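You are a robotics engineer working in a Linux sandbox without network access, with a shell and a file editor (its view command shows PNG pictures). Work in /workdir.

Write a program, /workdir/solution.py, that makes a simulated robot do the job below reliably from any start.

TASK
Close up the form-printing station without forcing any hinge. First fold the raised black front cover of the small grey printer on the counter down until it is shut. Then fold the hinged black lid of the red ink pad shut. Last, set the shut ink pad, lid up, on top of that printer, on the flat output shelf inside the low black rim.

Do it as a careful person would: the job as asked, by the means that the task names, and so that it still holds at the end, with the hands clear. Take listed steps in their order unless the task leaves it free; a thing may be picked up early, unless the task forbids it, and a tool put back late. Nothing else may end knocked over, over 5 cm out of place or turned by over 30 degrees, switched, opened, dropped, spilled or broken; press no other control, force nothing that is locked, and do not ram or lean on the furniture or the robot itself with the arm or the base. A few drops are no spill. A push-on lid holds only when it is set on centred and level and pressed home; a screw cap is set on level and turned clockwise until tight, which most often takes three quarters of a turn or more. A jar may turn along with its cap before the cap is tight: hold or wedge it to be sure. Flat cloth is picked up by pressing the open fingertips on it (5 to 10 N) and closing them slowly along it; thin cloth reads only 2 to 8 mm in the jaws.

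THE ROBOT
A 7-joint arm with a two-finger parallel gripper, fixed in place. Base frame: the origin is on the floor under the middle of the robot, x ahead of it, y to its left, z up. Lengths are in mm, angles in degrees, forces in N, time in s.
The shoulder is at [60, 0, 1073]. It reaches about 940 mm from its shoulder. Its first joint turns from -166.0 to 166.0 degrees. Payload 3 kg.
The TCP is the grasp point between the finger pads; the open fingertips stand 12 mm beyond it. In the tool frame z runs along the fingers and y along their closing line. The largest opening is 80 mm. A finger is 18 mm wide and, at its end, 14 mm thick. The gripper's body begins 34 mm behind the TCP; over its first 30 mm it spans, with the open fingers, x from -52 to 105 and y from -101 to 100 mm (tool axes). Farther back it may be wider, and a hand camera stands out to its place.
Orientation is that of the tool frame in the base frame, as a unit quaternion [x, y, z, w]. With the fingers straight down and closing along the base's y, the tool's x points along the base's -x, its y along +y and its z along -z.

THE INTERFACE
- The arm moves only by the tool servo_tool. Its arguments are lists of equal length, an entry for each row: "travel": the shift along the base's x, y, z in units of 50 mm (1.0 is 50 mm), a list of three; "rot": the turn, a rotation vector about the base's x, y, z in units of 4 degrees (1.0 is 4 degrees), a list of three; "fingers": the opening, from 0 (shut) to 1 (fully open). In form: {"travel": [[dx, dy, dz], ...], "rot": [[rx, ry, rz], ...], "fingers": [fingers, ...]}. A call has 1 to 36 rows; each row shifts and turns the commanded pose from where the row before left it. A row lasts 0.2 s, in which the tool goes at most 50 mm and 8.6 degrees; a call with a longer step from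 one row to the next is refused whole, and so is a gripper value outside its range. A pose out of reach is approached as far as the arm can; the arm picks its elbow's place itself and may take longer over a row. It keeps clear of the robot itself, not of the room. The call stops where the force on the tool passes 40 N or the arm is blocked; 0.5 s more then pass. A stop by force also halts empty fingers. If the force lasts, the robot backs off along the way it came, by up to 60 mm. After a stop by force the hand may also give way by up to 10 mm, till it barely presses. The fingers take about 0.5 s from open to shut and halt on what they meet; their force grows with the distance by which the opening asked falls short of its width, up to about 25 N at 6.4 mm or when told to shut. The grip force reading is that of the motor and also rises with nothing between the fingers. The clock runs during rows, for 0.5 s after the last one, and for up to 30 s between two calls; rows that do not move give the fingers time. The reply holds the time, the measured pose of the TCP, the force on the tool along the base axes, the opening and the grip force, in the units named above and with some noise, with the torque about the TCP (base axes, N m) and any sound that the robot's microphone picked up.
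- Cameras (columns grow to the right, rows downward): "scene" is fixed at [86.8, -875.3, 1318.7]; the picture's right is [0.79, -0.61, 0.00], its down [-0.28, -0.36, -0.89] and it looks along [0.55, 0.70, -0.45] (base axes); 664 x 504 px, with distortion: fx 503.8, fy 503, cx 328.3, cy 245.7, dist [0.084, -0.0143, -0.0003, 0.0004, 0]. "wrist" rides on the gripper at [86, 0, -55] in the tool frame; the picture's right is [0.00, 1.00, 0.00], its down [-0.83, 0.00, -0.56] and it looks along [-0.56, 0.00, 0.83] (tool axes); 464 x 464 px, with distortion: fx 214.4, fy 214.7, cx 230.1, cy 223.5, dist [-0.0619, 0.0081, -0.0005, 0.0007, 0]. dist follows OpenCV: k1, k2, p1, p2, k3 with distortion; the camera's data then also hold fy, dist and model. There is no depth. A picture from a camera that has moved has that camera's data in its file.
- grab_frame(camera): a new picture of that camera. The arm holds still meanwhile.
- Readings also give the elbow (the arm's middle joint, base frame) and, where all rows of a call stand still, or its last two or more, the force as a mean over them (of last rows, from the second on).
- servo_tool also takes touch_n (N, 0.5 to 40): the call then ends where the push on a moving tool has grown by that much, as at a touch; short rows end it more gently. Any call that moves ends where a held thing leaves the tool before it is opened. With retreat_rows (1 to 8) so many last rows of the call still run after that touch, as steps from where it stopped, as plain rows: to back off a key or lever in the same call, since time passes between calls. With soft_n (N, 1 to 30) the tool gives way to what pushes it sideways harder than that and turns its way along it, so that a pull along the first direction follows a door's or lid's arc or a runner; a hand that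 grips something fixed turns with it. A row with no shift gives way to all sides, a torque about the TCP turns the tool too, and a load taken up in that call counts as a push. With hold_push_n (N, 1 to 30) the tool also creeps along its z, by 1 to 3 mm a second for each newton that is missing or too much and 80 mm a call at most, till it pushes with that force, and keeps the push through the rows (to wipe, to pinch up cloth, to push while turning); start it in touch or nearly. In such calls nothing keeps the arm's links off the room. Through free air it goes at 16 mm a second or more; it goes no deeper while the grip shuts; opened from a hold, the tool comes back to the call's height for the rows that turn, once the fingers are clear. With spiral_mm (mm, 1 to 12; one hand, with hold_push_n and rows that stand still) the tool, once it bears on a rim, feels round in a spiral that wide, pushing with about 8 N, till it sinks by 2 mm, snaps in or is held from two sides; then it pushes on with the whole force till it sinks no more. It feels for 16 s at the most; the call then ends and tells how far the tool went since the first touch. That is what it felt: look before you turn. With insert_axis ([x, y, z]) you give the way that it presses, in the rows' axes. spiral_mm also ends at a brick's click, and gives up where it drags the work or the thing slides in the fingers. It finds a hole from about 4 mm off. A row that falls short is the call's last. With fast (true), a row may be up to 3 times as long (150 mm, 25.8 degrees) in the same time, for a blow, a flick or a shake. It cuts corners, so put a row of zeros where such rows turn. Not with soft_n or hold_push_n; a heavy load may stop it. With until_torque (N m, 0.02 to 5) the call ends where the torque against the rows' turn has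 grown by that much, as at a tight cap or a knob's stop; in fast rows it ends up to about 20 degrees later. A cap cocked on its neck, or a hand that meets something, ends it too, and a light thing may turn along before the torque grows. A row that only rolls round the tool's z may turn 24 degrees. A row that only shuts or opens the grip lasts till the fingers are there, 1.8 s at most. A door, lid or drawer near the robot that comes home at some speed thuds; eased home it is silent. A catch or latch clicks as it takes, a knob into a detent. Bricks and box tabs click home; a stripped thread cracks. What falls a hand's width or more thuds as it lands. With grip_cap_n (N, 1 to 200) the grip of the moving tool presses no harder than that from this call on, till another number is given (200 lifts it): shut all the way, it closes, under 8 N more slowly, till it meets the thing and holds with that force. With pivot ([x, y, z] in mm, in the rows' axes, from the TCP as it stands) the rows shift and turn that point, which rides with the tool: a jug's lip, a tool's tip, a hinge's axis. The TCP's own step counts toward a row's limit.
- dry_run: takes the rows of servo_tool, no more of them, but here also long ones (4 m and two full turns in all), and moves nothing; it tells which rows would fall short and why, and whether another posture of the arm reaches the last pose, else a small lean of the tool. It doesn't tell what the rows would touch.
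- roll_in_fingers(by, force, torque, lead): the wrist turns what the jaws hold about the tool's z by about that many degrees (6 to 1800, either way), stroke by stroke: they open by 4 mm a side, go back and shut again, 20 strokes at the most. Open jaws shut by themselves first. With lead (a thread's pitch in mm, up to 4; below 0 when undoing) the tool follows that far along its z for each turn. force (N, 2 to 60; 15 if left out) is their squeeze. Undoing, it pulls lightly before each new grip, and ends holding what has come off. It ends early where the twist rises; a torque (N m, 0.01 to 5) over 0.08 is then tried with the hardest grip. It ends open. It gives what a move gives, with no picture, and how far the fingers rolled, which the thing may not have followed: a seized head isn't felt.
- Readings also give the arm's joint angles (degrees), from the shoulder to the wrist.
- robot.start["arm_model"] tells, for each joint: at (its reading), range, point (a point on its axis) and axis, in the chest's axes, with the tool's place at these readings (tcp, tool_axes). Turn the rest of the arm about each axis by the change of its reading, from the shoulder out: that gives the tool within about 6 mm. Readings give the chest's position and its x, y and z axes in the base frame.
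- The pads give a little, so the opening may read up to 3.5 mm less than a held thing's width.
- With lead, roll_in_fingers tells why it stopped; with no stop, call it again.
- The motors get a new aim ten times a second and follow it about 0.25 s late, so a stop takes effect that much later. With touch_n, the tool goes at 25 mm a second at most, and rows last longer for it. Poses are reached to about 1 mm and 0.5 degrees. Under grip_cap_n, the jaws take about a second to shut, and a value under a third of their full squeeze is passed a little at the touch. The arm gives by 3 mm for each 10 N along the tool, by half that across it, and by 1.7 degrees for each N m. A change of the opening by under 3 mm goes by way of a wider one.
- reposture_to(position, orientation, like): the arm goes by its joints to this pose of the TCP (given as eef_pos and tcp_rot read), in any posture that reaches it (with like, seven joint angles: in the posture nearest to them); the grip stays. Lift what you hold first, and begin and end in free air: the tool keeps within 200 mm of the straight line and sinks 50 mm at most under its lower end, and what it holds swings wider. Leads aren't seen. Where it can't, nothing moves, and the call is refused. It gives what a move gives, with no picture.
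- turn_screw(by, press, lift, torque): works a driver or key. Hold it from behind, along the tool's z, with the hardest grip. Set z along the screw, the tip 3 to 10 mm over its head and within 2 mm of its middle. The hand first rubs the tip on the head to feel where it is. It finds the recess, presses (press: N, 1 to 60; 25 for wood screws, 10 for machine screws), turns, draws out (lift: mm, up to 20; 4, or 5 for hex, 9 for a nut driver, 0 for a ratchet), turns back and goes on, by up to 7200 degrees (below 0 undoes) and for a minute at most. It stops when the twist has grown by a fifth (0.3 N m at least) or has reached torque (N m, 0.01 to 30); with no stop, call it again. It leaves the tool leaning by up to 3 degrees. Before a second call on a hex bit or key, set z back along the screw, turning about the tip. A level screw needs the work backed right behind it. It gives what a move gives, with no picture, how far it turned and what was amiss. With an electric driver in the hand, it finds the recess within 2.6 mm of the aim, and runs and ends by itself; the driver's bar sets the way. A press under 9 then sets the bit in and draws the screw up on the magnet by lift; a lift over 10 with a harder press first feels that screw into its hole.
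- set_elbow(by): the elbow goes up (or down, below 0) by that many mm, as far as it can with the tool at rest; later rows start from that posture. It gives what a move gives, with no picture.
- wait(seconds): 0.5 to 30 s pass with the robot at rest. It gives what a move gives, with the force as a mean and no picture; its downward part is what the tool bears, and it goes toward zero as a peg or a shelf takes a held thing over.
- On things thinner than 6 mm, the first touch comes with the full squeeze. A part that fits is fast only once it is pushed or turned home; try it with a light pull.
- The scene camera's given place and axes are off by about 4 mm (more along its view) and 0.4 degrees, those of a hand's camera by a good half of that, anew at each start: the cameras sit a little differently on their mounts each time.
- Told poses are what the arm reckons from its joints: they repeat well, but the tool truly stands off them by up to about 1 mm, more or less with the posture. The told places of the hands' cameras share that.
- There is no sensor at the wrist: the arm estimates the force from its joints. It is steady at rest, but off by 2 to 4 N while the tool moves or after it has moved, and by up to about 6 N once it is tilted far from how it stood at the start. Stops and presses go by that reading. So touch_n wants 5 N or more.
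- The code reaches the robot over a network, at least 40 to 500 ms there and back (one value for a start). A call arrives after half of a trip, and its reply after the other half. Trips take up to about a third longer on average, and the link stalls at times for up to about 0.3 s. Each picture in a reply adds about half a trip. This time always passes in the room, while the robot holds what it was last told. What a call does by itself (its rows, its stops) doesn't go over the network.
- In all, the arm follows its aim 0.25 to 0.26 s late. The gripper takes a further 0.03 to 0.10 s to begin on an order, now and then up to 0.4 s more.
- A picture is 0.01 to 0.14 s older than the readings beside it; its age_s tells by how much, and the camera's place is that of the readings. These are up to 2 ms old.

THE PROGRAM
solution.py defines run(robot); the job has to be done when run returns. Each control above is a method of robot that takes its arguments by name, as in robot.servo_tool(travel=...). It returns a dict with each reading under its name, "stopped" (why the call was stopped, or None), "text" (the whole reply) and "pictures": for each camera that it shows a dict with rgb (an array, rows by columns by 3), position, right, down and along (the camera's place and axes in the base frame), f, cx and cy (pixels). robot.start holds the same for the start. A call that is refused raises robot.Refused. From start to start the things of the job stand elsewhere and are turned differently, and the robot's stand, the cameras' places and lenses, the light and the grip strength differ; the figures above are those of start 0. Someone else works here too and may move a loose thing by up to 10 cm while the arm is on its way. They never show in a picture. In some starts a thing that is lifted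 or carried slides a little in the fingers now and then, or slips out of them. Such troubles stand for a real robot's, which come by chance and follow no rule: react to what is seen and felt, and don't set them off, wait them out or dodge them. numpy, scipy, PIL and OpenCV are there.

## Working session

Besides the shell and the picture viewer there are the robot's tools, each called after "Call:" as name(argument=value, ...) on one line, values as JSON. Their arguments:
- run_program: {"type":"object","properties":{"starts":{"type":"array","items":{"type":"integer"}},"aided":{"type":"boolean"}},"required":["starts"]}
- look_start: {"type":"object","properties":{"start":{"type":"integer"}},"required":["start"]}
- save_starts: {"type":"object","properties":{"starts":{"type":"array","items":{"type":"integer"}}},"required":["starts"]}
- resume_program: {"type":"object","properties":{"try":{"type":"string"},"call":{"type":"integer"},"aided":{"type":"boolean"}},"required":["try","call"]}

Start 0 reads:
time: 0.0
eef_pos: [459.3, -232.8, 1207.0]
tcp_rot: [-0.001, 1.0, 0.0, 0.0]
contact_force: [0.0, 0.0, 0.0]
moment: [0.0, 0.0, 0.0]
finger_gap: 80.0
finger_force: 0.1
joint angles: [-13.0, -18.5, -14.7, 117.7, -4.7, 80.3, -26.2]
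elbow: [31.0, -15.1, 1398.2]
chest position: [0.0, -0.1, 1072.9]
chest axes: [[1.0, 0.0002, 0.0], [-0.0002, 1.0, 0.0], [0.0, 0.0, 1.0]]
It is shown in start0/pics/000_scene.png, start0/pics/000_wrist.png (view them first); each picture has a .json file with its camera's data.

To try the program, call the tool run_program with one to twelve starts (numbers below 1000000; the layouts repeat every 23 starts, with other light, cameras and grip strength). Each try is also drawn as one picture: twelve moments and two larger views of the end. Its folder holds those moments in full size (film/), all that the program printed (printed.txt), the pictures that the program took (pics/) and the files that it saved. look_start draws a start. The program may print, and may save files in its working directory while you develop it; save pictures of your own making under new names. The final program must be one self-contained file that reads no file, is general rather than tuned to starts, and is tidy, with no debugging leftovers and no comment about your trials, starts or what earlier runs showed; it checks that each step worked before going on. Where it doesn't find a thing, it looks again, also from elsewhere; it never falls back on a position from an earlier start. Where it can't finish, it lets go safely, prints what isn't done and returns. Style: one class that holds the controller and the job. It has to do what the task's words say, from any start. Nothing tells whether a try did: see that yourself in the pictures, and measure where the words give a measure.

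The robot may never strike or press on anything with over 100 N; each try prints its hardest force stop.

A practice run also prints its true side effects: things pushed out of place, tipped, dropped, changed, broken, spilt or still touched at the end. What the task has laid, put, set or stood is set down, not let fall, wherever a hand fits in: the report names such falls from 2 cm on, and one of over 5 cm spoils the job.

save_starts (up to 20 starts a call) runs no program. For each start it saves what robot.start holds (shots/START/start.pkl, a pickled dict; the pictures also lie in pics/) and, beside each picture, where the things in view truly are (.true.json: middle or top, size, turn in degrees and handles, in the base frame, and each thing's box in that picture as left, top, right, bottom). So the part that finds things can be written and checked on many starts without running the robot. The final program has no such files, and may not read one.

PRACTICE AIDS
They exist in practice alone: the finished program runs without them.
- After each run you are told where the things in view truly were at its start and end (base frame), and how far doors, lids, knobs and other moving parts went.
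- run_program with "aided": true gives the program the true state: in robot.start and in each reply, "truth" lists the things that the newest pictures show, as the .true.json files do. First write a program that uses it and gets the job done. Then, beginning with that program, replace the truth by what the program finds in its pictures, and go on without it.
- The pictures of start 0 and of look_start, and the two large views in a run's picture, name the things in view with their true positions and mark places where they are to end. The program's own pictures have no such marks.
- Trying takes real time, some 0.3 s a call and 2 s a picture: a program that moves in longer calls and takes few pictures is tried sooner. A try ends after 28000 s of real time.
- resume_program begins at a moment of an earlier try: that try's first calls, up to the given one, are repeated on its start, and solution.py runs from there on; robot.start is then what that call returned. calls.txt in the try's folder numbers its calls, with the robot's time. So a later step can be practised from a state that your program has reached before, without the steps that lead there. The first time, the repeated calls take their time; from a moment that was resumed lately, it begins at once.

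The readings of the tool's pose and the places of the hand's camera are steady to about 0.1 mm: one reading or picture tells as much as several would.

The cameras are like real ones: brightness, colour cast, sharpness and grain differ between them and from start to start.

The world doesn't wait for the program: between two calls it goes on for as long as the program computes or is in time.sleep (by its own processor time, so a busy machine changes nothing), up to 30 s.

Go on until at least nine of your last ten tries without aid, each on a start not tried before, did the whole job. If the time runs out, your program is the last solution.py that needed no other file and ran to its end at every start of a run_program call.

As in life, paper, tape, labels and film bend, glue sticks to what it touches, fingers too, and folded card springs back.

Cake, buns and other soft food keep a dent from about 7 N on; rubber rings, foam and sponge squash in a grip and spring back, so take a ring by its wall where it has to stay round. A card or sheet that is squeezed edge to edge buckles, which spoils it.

```bash
cd /workdir; ls -laR . | head -50; cat start0/pics/*.json; nproc; free -g; python3 -c "import cv2, scipy, numpy; print(cv2.__version__, scipy.__version__, numpy.__version__)"; pip list 2>/dev/null
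```

```text
.:
total 16
drwxr-xr-x  4 agent agent 4096 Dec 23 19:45 .
drwxr-xr-x 22 root  root  4096 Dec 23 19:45 ..
drwxr-xr-x  2 agent agent 4096 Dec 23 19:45 pics
drwxr-xr-x  3 agent agent 4096 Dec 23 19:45 start0

./pics:
total 8
drwxr-xr-x 2 agent agent 4096 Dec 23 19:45 .
drwxr-xr-x 4 agent agent 4096 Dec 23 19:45 ..

./start0:
total 12
drwxr-xr-x 3 agent agent 4096 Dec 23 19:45 .
drwxr-xr-x 4 agent agent 4096 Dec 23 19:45 ..
drwxr-xr-x 2 agent agent 4096 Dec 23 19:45 pics

./start0/pics:
total 712
drwxr-xr-x 2 agent agent   4096 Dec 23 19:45 .
drwxr-xr-x 3 agent agent   4096 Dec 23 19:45 ..
-rw-r--r-- 1 agent agent    270 Jan  1  1970 000_scene.json
-rw-r--r-- 1 agent agent 434204 Jan  1  1970 000_scene.png
-rw-r--r-- 1 agent agent    272 Jan  1  1970 000_wrist.json
-rw-r--r-- 1 agent agent 271528 Jan  1  1970 000_wrist.png
{"position": [86.8, -875.3, 1318.7], "right": [0.79, -0.6131, 0.0], "down": [-0.277, -0.3569, -0.8921], "along": [0.547, 0.7048, -0.4518], "f": 503.8, "cx": 328.3, "cy": 245.7, "fy": 503.0, "dist": [0.084, -0.0143, -0.0003, 0.0004, 0], "model": "radial", "age_s": 0.023}{"position": [373.8, -231.8, 1260.4], "right": [-0.0021, 1.0, -0.0009], "down": [0.8279, 0.0022, 0.561], "along": [0.561, 0.0004, -0.8279], "f": 214.4, "cx": 230.1, "cy": 223.5, "fy": 214.7, "dist": [-0.0619, 0.0081, -0.0005, 0.0007, 0], "model": "radial", "age_s": 0.037}2
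               total        used        free      shared  buff/cache   available
Mem:               3           0           3           0           0           3
Swap:              0           0           0
4.12.0 1.16.1 2.3.5
```

View /workdir/start0/pics/000_scene.png

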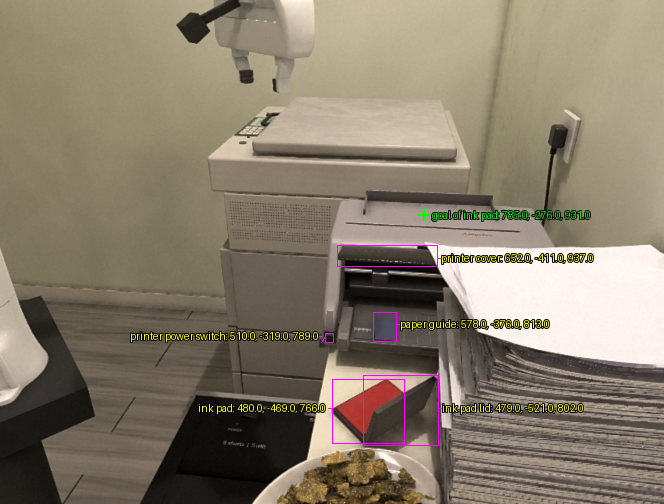

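View /workdir/start0/pics/000_wrist.png

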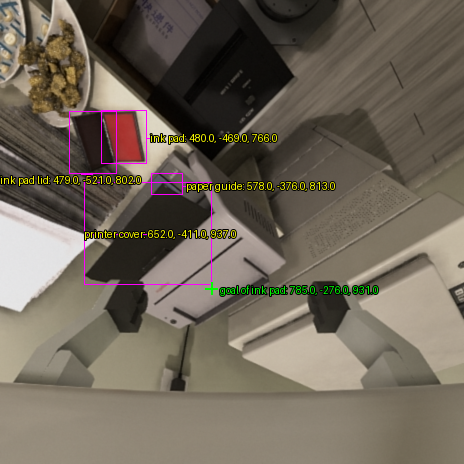

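Call:
save_starts(starts=[0,1,2,3,4,5,6,7,8,9,10,11])

```text
shots/0: start.pkl, pics/000_scene.true.json, pics/000_wrist.true.json
shots/1: start.pkl, pics/000_scene.true.json, pics/000_wrist.true.json
shots/2: start.pkl, pics/000_scene.true.json, pics/000_wrist.true.json
shots/3: start.pkl, pics/000_scene.true.json, pics/000_wrist.true.json
shots/4: start.pkl, pics/000_scene.true.json, pics/000_wrist.true.json
shots/5: start.pkl, pics/000_scene.true.json, pics/000_wrist.true.json
shots/6: start.pkl, pics/000_scene.true.json, pics/000_wrist.true.json
shots/7: start.pkl, pics/000_scene.true.json, pics/000_wrist.true.json
shots/8: start.pkl, pics/000_scene.true.json, pics/000_wrist.true.json
shots/9: start.pkl, pics/000_scene.true.json, pics/000_wrist.true.json
shots/10: start.pkl, pics/000_scene.true.json, pics/000_wrist.true.json
shots/11: start.pkl, pics/000_scene.true.json, pics/000_wrist.true.json
```

Call:
look_start(start=1)

```text
time: 0.0
eef_pos: [279.0, 472.9, 1218.0]
tcp_rot: [0.001, 1.0, 0.0, 0.0]
contact_force: [0.0, 0.0, 0.0]
moment: [0.0, 0.0, 0.0]
finger_gap: 80.0
finger_force: 0.1
joint angles: [64.4, -7.4, 0.7, 105.4, 0.1, 82.0, 65.1]
elbow: [77.0, 38.0, 1397.1]
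chest position: [-0.0, -0.0, 1073.0]
chest axes: [[1.0, 0.0, 0.0], [0.0, 1.0, 0.0], [0.0, 0.0, 1.0]]
pictures: runs/002_start1/pics/000_scene.png, runs/002_start1/pics/000_wrist.png
```

Call:
save_starts(starts=[12,13,14,15,16,17,18,19,20,21,22,23,24,25,46,47])

```text
shots/12: start.pkl, pics/000_scene.true.json, pics/000_wrist.true.json
shots/13: start.pkl, pics/000_scene.true.json, pics/000_wrist.true.json
shots/14: start.pkl, pics/000_scene.true.json, pics/000_wrist.true.json
shots/15: start.pkl, pics/000_scene.true.json, pics/000_wrist.true.json
shots/16: start.pkl, pics/000_scene.true.json, pics/000_wrist.true.json
shots/17: start.pkl, pics/000_scene.true.json, pics/000_wrist.true.json
shots/18: start.pkl, pics/000_scene.true.json, pics/000_wrist.true.json
shots/19: start.pkl, pics/000_scene.true.json, pics/000_wrist.true.json
shots/20: start.pkl, pics/000_scene.true.json, pics/000_wrist.true.json
shots/21: start.pkl, pics/000_scene.true.json, pics/000_wrist.true.json
shots/22: start.pkl, pics/000_scene.true.json, pics/000_wrist.true.json
shots/23: start.pkl, pics/000_scene.true.json, pics/000_wrist.true.json
shots/24: start.pkl, pics/000_scene.true.json, pics/000_wrist.true.json
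shots/25: start.pkl, pics/000_scene.true.json, pics/000_wrist.true.json
shots/46: start.pkl, pics/000_scene.true.json, pics/000_wrist.true.json
shots/47: start.pkl, pics/000_scene.true.json, pics/000_wrist.true.json
```

```bash
cd /workdir; ls shots/0 shots/0/pics; cat shots/0/pics/*.true.json; python3 -c "
import pickle
d=pickle.load(open('shots/0/start.pkl','rb'))
for k,v in d.items():
    if k=='pictures':
        for c,p in v.items(): print(c,{a:(b.shape if a=='rgb' else b) for a,b in p.items()})
    else: print(k,repr(v))
"
```

```text
shots/0:
pics
start.pkl

shots/0/pics:
000_scene.json
000_scene.png
000_scene.true.json
000_wrist.json
000_wrist.png
000_wrist.true.json
{"time_s": 0.0, "things": [{"name": "printer cover", "centre": [652.0, -411.0, 937.0], "handles": [[583.0, -407.0, 949.0]], "moves": "turns", "axis": [-0.71, 0.71, 0.0], "pivot": [689.0, -372.0, 921.0], "now": 80.0, "shut_open": [0.0, 135.0], "box": [337, 245, 437, 266]}, {"name": "ink pad lid", "centre": [479.0, -521.0, 802.0], "handles": [[478.0, -529.0, 837.0]], "moves": "turns", "axis": [1.0, -0.02, 0.0], "pivot": [479.0, -506.0, 768.0], "now": 105.1, "shut_open": [0.0, 178.0], "box": [363, 375, 438, 445]}, {"name": "ink pad", "centre": [480.0, -469.0, 766.0], "size": [110.0, 72.0, 11.0], "yaw": 179.0, "tilt": 0, "foot_top_z": [760.0, 771.0], "box": [332, 379, 404, 443]}, {"name": "printer output shelf", "top": [785.0, -276.0, 931.0], "size": [108.0, 236.0], "yaw": -135.0}, {"name": "printer power switch", "centre": [510.0, -319.0, 789.0], "handles": [[508.0, -321.0, 788.0]], "moves": "turns", "axis": [-0.71, 0.71, 0.0], "pivot": [510.0, -319.0, 789.0], "now": -12.0, "shut_open": [-12.0, 12.0], "box": [325, 333, 333, 342]}, {"name": "paper guide", "centre": [578.0, -376.0, 813.0], "handles": [[560.0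, -376.0, 818.0]], "moves": "slides", "axis": [-0.71, 0.71, 0.0], "now": 0.0, "shut_open": [0.0, 34.0], "box": [373, 312, 396, 341]}]}{"time_s": 0.0, "things": [{"name": "printer cover", "centre": [652.0, -411.0, 937.0], "handles": [[583.0, -407.0, 949.0]], "moves": "turns", "axis": [-0.71, 0.71, 0.0], "pivot": [689.0, -372.0, 921.0], "now": 80.0, "shut_open": [0.0, 135.0], "box": [84, 182, 211, 284]}, {"name": "ink pad lid", "centre": [479.0, -521.0, 802.0], "handles": [[478.0, -529.0, 837.0]], "moves": "turns", "axis": [1.0, -0.02, 0.0], "pivot": [479.0, -506.0, 768.0], "now": 105.1, "shut_open": [0.0, 178.0], "box": [69, 111, 116, 173]}, {"name": "ink pad", "centre": [480.0, -469.0, 766.0], "size": [110.0, 72.0, 11.0], "yaw": 179.0, "tilt": 0, "foot_top_z": [760.0, 771.0], "box": [101, 110, 146, 163]}, {"name": "printer output shelf", "top": [785.0, -276.0, 931.0], "size": [108.0, 236.0], "yaw": -135.0}, {"name": "printer power switch", "centre": [510.0, -319.0, 789.0], "handles": [[508.0, -321.0, 788.0]], "moves": "turns", "axis": [-0.71, 0.71, 0.0], "pivot": [510.0, -319.0, 789.0], "now": -12.0, "shut_open": [-12.0, 12.0]}, {"name": "paper guide", "centre": [578.0, -376.0, 813.0], "handles": [[560.0, -376.0, 818.0]], "moves": "slides", "axis": [-0.71, 0.71, 0.0], "now": 0.0, "shut_open": [0.0, 34.0], "box": [151, 173, 182, 194]}]}stopped None
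text 'time: 0.0\neef_pos: [459.3, -232.8, 1207.0]\ntcp_rot: [-0.001, 1.0, 0.0, 0.0]\ncontact_force: [0.0, 0.0, 0.0]\nmoment: [0.0, 0.0, 0.0]\nfinger_gap: 80.0\nfinger_force: 0.1\njoint angles: [-13.0, -18.5, -14.7, 117.7, -4.7, 80.3, -26.2]\nelbow: [31.0, -15.1, 1398.2]\nchest position: [0.0, -0.1, 1072.9]\nchest axes: [[1.0, 0.0002, 0.0], [-0.0002, 1.0, 0.0], [0.0, 0.0, 1.0]]'
time 0.0
eef_pos [459.3, -232.8, 1207.0]
tcp_rot [-0.001, 1.0, 0.0, 0.0]
contact_force [0.0, 0.0, 0.0]
moment [0.0, 0.0, 0.0]
finger_gap 80.0
finger_force 0.1
joint angles [-13.0, -18.5, -14.7, 117.7, -4.7, 80.3, -26.2]
elbow [31.0, -15.1, 1398.2]
chest position [0.0, -0.1, 1072.9]
chest axes [[1.0, 0.0002, 0.0], [-0.0002, 1.0, 0.0], [0.0, 0.0, 1.0]]
scene {'position': array([  86.8, -875.3, 1318.7]), 'right': array([ 0.79  , -0.6131,  0.    ]), 'down': array([-0.277 , -0.3569, -0.8921]), 'along': array([ 0.547 ,  0.7048, -0.4518]), 'f': 503.8, 'cx': 328.3, 'cy': 245.7, 'fy': 503.0, 'dist': array([ 0.084 , -0.0143, -0.0003,  0.0004,  0.    ]), 'model': 'radial', 'age_s': 0.023, 'rgb': (504, 664, 3)}
wrist {'position': array([ 373.8, -231.8, 1260.4]), 'right': array([-2.1e-03,  1.0e+00, -9.0e-04]), 'down': array([0.8279, 0.0022, 0.561 ]), 'along': array([ 5.610e-01,  4.000e-04, -8.279e-01]), 'f': 214.4, 'cx': 230.1, 'cy': 223.5, 'fy': 214.7, 'dist': array([-0.0619,  0.0081, -0.0005,  0.0007,  0.    ]), 'model': 'radial', 'age_s': 0.037, 'rgb': (464, 464, 3)}
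arm_model {'at': [-12.97, -18.5, -14.74, 117.72, -4.7, 80.29, -26.24], 'range': [[-164.0, 164.0], [-99.0, 99.0], [-164.0, 164.0], [6.0, 174.0], [-164.0, 164.0], [-33.0, 179.0], [-209.0, 119.0]], 'point': [[60.0, 0.0, 0.0], [60.0, 0.0, 0.0], [-37.7, 22.5, 299.7], [31.3, -14.9, 325.0], [380.5, -194.1, 340.9], [380.5, -194.1, 340.9], [459.4, -232.9, 233.8]], 'axis': [[0.0, 0.0, 1.0], [0.2244, 0.9745, 0.0], [-0.3091, 0.0712, 0.9484], [0.4522, 0.8883, 0.0807], [0.8844, -0.4348, -0.1695], [0.4412, 0.8974, 0.0], [-0.0008, 0.0004, -1.0]], 'slides': [False, False, False, False, False, False, False], 'tcp': [459.3, -232.9, 133.8], 'tool_axes': [[-1.0, -0.001, 0.0008], [-0.001, 1.0, 0.0004], [-0.0008, 0.0004, -1.0]]}
```

View /workdir/runs/002_start1/pics/000_scene.png

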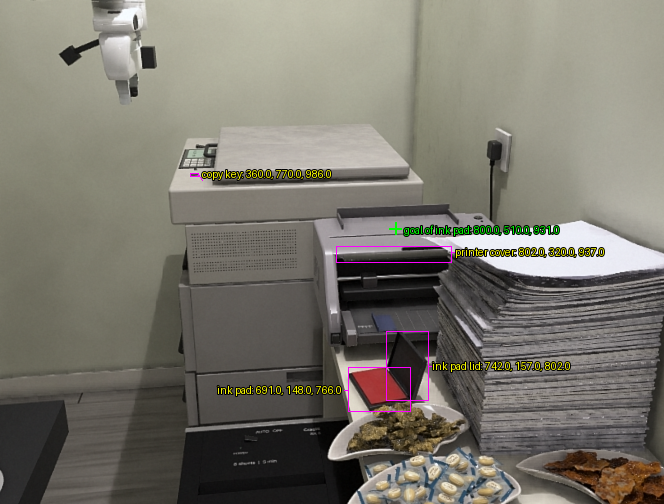

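View /workdir/runs/002_start1/pics/000_wrist.png

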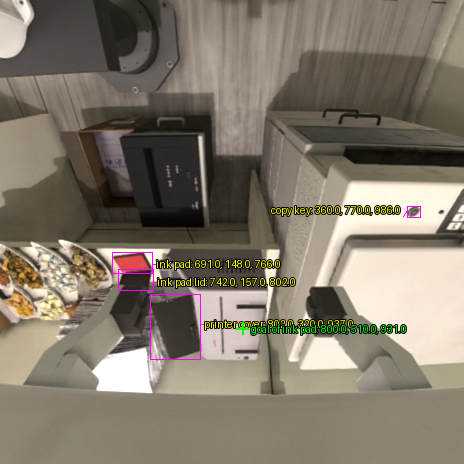

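```bash
cd /workdir; cat > tab.py <<'E'
import json,pickle,numpy as np,os
for s in sorted(map(int,os.listdir('shots'))):
    d=pickle.load(open(f'shots/{s}/start.pkl','rb'))
    T={}
    for c in('scene','wrist'):
        for t in json.load(open(f'shots/{s}/pics/000_{c}.true.json'))['things']: T[t['name']]=t
    cv=T.get('printer cover');lid=T.get('ink pad lid');pad=T.get('ink pad');sh=T.get('printer output shelf')
    yaw=np.radians(sh['yaw']);R=np.array([[np.cos(yaw),-np.sin(yaw),0],[np.sin(yaw),np.cos(yaw),0],[0,0,1]])
    o=np.array(cv['pivot']);o[2]=0
    L=lambda p:np.round(R.T@(np.array(p)-o)).astype(int).tolist()
    print(s,'tcp',np.round(d['eef_pos']).astype(int).tolist(),'shelf',sh['top'],sh['yaw'],sh['size'],'r',int(np.hypot(sh['top'][0]-60,sh['top'][1])),'cov',cv['now'],'chest',d['chest position'][2])
    print('     local: piv',L(cv['pivot']),'hdl',L(cv['handles'][0]),'shelf',L(sh['top']),'pad',L(pad['centre']),pad['size'],round((pad['yaw']-sh['yaw']+180)%360-180),'lid',lid['now'],L(lid['pivot']),'base',L([0,0,0]),'cam',L(d['pictures']['scene']['position']), 'tcp',L(d['eef_pos']))
E
python3 tab.py
```

```text
0 tcp [459, -233, 1207] shelf [785.0, -276.0, 931.0] -135.0 [108.0, 236.0] r 775 cov 80.0 chest 1072.9
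     local: piv [0, 0, 921] hdl [100, -50, 949] shelf [-136, 0, 931] pad [216, -79, 766] [110.0, 72.0, 11.0] -46 lid 105.1 [243, -54, 768] base [224, -750, 0] cam [782, -70, 1319] tcp [64, -261, 1207]
1 tcp [279, 473, 1218] shelf [800.0, 510.0, 931.0] -90.0 [108.0, 236.0] r 898 cov 80.0 chest 1073.0
     local: piv [0, 0, 921] hdl [99, -50, 949] shelf [-136, 0, 931] pad [226, -109, 766] [110.0, 72.0, 11.0] 10 lid 105.1 [220, -73, 768] base [374, -800, 0] cam [1207, -310, 1397] tcp [-99, -521, 1218]
2 tcp [380, -275, 1142] shelf [510.0, -800.0, 931.0] -180.0 [108.0, 236.0] r 917 cov 80.0 chest 1072.9
     local: piv [0, 0, 921] hdl [99, -50, 949] shelf [-136, 0, 931] pad [201, -87, 766] [110.0, 72.0, 11.0] -67 lid 105.1 [235, -73, 768] base [374, -800, 0] cam [812, -81, 1338] tcp [-7, -525, 1142]
3 tcp [124, 422, 1160] shelf [205.0, 856.0, 931.0] -45.0 [108.0, 236.0] r 868 cov 80.0 chest 1072.8
     local: piv [0, 0, 921] hdl [100, -50, 949] shelf [-136, 0, 931] pad [231, -91, 766] [110.0, 72.0, 11.0] 168 lid 105.1 [223, -127, 768] base [325, -750, 0] cam [1153, -48, 1327] tcp [114, -364, 1160]
4 tcp [433, 353, 1217] shelf [346.0, 785.0, 931.0] -45.0 [108.0, 236.0] r 835 cov 80.0 chest 1072.8
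     local: piv [0, 0, 921] hdl [100, -50, 949] shelf [-136, -1, 931] pad [203, -105, 766] [110.0, 72.0, 11.0] -66 lid 105.1 [236, -91, 768] base [174, -800, 0] cam [674, -494, 1283] tcp [231, -244, 1217]
5 tcp [332, -355, 1160] shelf [926.0, -134.0, 931.0] -135.0 [108.0, 236.0] r 876 cov 80.0 chest 1072.9
     local: piv [0, 0, 921] hdl [98, -50, 949] shelf [-136, -1, 931] pad [227, -125, 766] [110.0, 72.0, 11.0] 174 lid 105.1 [224, -162, 768] base [424, -750, 0] cam [1572, -462, 1535] tcp [440, -265, 1160]
6 tcp [531, 138, 1139] shelf [750.0, 460.0, 931.0] -90.0 [108.0, 236.0] r 829 cov 80.0 chest 1073.0
     local: piv [0, 0, 921] hdl [99, -50, 949] shelf [-136, 0, 931] pad [253, -122, 766] [110.0, 72.0, 11.0] -93 lid 105.1 [289, -124, 768] base [324, -750, 0] cam [1148, -382, 1459] tcp [186, -219, 1139]
7 tcp [149, 539, 1154] shelf [276.0, 785.0, 931.0] -45.0 [108.0, 236.0] r 814 cov 80.0 chest 1073.1
     local: piv [0, 0, 921] hdl [100, -50, 949] shelf [-136, 0, 931] pad [229, -78, 766] [110.0, 72.0, 11.0] -56 lid 105.1 [259, -57, 768] base [224, -750, 0] cam [668, -593, 1186] tcp [-52, -264, 1154]
8 tcp [-156, -518, 1173] shelf [460.0, -750.0, 931.0] 180.0 [108.0, 236.0] r 850 cov 80.0 chest 1073.1
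     local: piv [0, 0, 921] hdl [100, -50, 949] shelf [-136, 0, 931] pad [232, -76, 766] [110.0, 72.0, 11.0] 91 lid 105.1 [196, -77, 768] base [324, -750, 0] cam [957, -25, 1233] tcp [480, -232, 1173]
9 tcp [-10, 392, 1159] shelf [205.0, 856.0, 931.0] -45.0 [108.0, 236.0] r 868 cov 80.0 chest 1073.0
     local: piv [0, 0, 921] hdl [100, -50, 949] shelf [-136, 0, 931] pad [223, -98, 766] [110.0, 72.0, 11.0] 116 lid 105.1 [191, -113, 768] base [325, -750, 0] cam [763, -538, 1199] tcp [40, -481, 1159]
10 tcp [292, 301, 1232] shelf [750.0, 360.0, 931.0] -90.0 [108.0, 236.0] r 778 cov 80.0 chest 1073.2
     local: piv [0, 0, 921] hdl [99, -50, 949] shelf [-136, 0, 931] pad [220, -88, 766] [110.0, 72.0, 11.0] 106 lid 105.1 [185, -98, 768] base [224, -750, 0] cam [1188, -62, 1339] tcp [-77, -458, 1232]
11 tcp [109, 468, 1184] shelf [205.0, 856.0, 931.0] -45.0 [108.0, 236.0] r 868 cov 80.0 chest 1073.0
     local: piv [0, 0, 921] hdl [100, -50, 949] shelf [-136, 0, 931] pad [212, -95, 766] [110.0, 72.0, 11.0] 167 lid 105.1 [204, -130, 768] base [325, -750, 0] cam [721, -478, 1244] tcp [70, -342, 1184]
12 tcp [387, -172, 1200] shelf [750.0, 460.0, 931.0] -90.0 [108.0, 236.0] r 829 cov 80.0 chest 1073.0
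     local: piv [0, 0, 921] hdl [100, -50, 949] shelf [-136, 0, 931] pad [221, -94, 766] [110.0, 72.0, 11.0] 1 lid 105.1 [221, -57, 768] base [324, -750, 0] cam [942, -469, 1298] tcp [496, -363, 1200]
13 tcp [403, 80, 1182] shelf [750.0, 360.0, 931.0] -90.0 [108.0, 236.0] r 778 cov 80.0 chest 1072.9
     local: piv [0, 0, 921] hdl [100, -50, 949] shelf [-136, 0, 931] pad [202, -110, 766] [110.0, 72.0, 11.0] -79 lid 105.1 [238, -103, 768] base [224, -750, 0] cam [983, -718, 1268] tcp [144, -347, 1182]
14 tcp [495, 212, 1153] shelf [205.0, 856.0, 931.0] -45.0 [108.0, 236.0] r 868 cov 80.0 chest 1072.9
     local: piv [0, 0, 921] hdl [99, -49, 949] shelf [-136, 1, 931] pad [223, -87, 766] [110.0, 72.0, 11.0] 155 lid 105.1 [207, -120, 768] base [324, -750, 0] cam [1317, -42, 1349] tcp [524, -250, 1153]
15 tcp [301, 380, 1161] shelf [205.0, 856.0, 931.0] -45.0 [108.0, 236.0] r 868 cov 80.0 chest 1072.8
     local: piv [0, 0, 921] hdl [99, -49, 949] shelf [-136, 1, 931] pad [230, -57, 766] [110.0, 72.0, 11.0] 164 lid 105.1 [220, -93, 768] base [324, -750, 0] cam [830, -79, 1218] tcp [268, -268, 1161]
16 tcp [45, 523, 1224] shelf [276.0, 856.0, 931.0] -45.0 [108.0, 236.0] r 882 cov 80.0 chest 1072.9
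     local: piv [0, 0, 921] hdl [99, -49, 949] shelf [-136, 1, 931] pad [221, -91, 766] [110.0, 72.0, 11.0] -172 lid 105.1 [226, -127, 768] base [274, -800, 0] cam [817, -2, 1189] tcp [-64, -398, 1224]
17 tcp [494, -252, 1200] shelf [510.0, -750.0, 931.0] 180.0 [108.0, 236.0] r 874 cov 80.0 chest 1072.8
     local: piv [0, 0, 921] hdl [100, -50, 949] shelf [-136, 0, 931] pad [198, -126, 766] [110.0, 72.0, 11.0] -1 lid 105.1 [199, -89, 768] base [374, -750, 0] cam [-413, -884, 1168] tcp [-120, -498, 1200]
18 tcp [4, 392, 1186] shelf [205.0, 856.0, 931.0] -45.0 [108.0, 236.0] r 868 cov 80.0 chest 1073.1
     local: piv [0, 0, 921] hdl [99, -49, 949] shelf [-136, 1, 931] pad [213, -91, 766] [110.0, 72.0, 11.0] 85 lid 105.1 [177, -88, 768] base [324, -750, 0] cam [798, -203, 1329] tcp [50, -470, 1186]
19 tcp [-109, 473, 1155] shelf [205.0, 856.0, 931.0] -45.0 [108.0, 236.0] r 868 cov 80.0 chest 1073.1
     local: piv [0, 0, 921] hdl [99, -49, 949] shelf [-136, 1, 931] pad [191, -92, 766] [110.0, 72.0, 11.0] -109 lid 105.1 [226, -104, 768] base [324, -750, 0] cam [1123, -587, 1315] tcp [-87, -492, 1155]
20 tcp [350, 169, 1144] shelf [205.0, 856.0, 931.0] -45.0 [108.0, 236.0] r 868 cov 80.0 chest 1072.9
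     local: piv [0, 0, 921] hdl [99, -49, 949] shelf [-136, 1, 931] pad [214, -117, 766] [110.0, 72.0, 11.0] 63 lid 105.0 [182, -100, 768] base [324, -750, 0] cam [897, -495, 1235] tcp [451, -383, 1144]
21 tcp [315, 252, 1227] shelf [800.0, 460.0, 931.0] -90.0 [108.0, 236.0] r 871 cov 80.0 chest 1073.0
     local: piv [0, 0, 921] hdl [99, -50, 949] shelf [-136, 0, 931] pad [204, -128, 766] [110.0, 72.0, 11.0] -180 lid 105.1 [204, -165, 768] base [324, -800, 0] cam [796, -220, 1340] tcp [72, -485, 1227]
22 tcp [509, 204, 1172] shelf [750.0, 360.0, 931.0] -90.0 [108.0, 236.0] r 778 cov 80.0 chest 1073.0
     local: piv [0, 0, 921] hdl [99, -50, 949] shelf [-136, 0, 931] pad [214, -123, 766] [110.0, 72.0, 11.0] 160 lid 105.1 [202, -157, 768] base [224, -750, 0] cam [1109, -98, 1417] tcp [20, -241, 1172]
23 tcp [99, -539, 1225] shelf [785.0, -276.0, 931.0] -135.0 [108.0, 236.0] r 775 cov 80.0 chest 1073.0
     local: piv [0, 0, 921] hdl [100, -50, 949] shelf [-136, 0, 931] pad [216, -79, 766] [110.0, 72.0, 11.0] -46 lid 105.1 [243, -54, 768] base [224, -750, 0] cam [1761, 5, 1474] tcp [535, -299, 1225]
24 tcp [464, -52, 1231] shelf [800.0, 510.0, 931.0] -90.0 [108.0, 236.0] r 898 cov 80.0 chest 1072.9
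     local: piv [0, 0, 921] hdl [99, -50, 949] shelf [-136, 0, 931] pad [226, -109, 766] [110.0, 72.0, 11.0] 10 lid 105.1 [220, -73, 768] base [374, -800, 0] cam [966, -14, 1209] tcp [426, -336, 1231]
25 tcp [366, -319, 1166] shelf [510.0, -800.0, 931.0] 180.0 [108.0, 236.0] r 917 cov 80.0 chest 1073.0
     local: piv [0, 0, 921] hdl [100, -50, 949] shelf [-136, 0, 931] pad [201, -87, 766] [110.0, 72.0, 11.0] -67 lid 105.1 [235, -73, 768] base [374, -800, 0] cam [817, -291, 1300] tcp [8, -481, 1166]
46 tcp [228, -375, 1136] shelf [785.0, -276.0, 931.0] -135.0 [108.0, 236.0] r 775 cov 80.0 chest 1073.1
     local: piv [0, 0, 921] hdl [100, -50, 949] shelf [-136, 0, 931] pad [218, -79, 766] [110.0, 72.0, 11.0] -46 lid 105.1 [243, -54, 768] base [224, -750, 0] cam [812, -92, 1315] tcp [328, -324, 1136]
47 tcp [482, 253, 1175] shelf [800.0, 510.0, 931.0] -90.0 [108.0, 236.0] r 898 cov 80.0 chest 1072.9
     local: piv [0, 0, 921] hdl [99, -50, 949] shelf [-136, 0, 931] pad [226, -109, 766] [110.0, 72.0, 11.0] 10 lid 105.1 [220, -73, 768] base [374, -800, 0] cam [793, -361, 1252] tcp [121, -318, 1175]
```

```bash
cd /workdir; mkdir -p v; python3 -c "
from PIL import Image
for c,(w,h) in (('scene',(664,504)),('wrist',(464,464))):
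  for k in range(2):
    im=Image.new('RGB',(w*4,h*3))
    for i in range(12):
        im.paste(Image.open(f'shots/{k*12+i}/pics/000_{c}.png').resize((w,h)),(i%4*w,i//4*h))
    im.resize((1860,int(1860*im.height/im.width))).save(f'v/{c}{k}.png')
"
```

```text
(no output)
```

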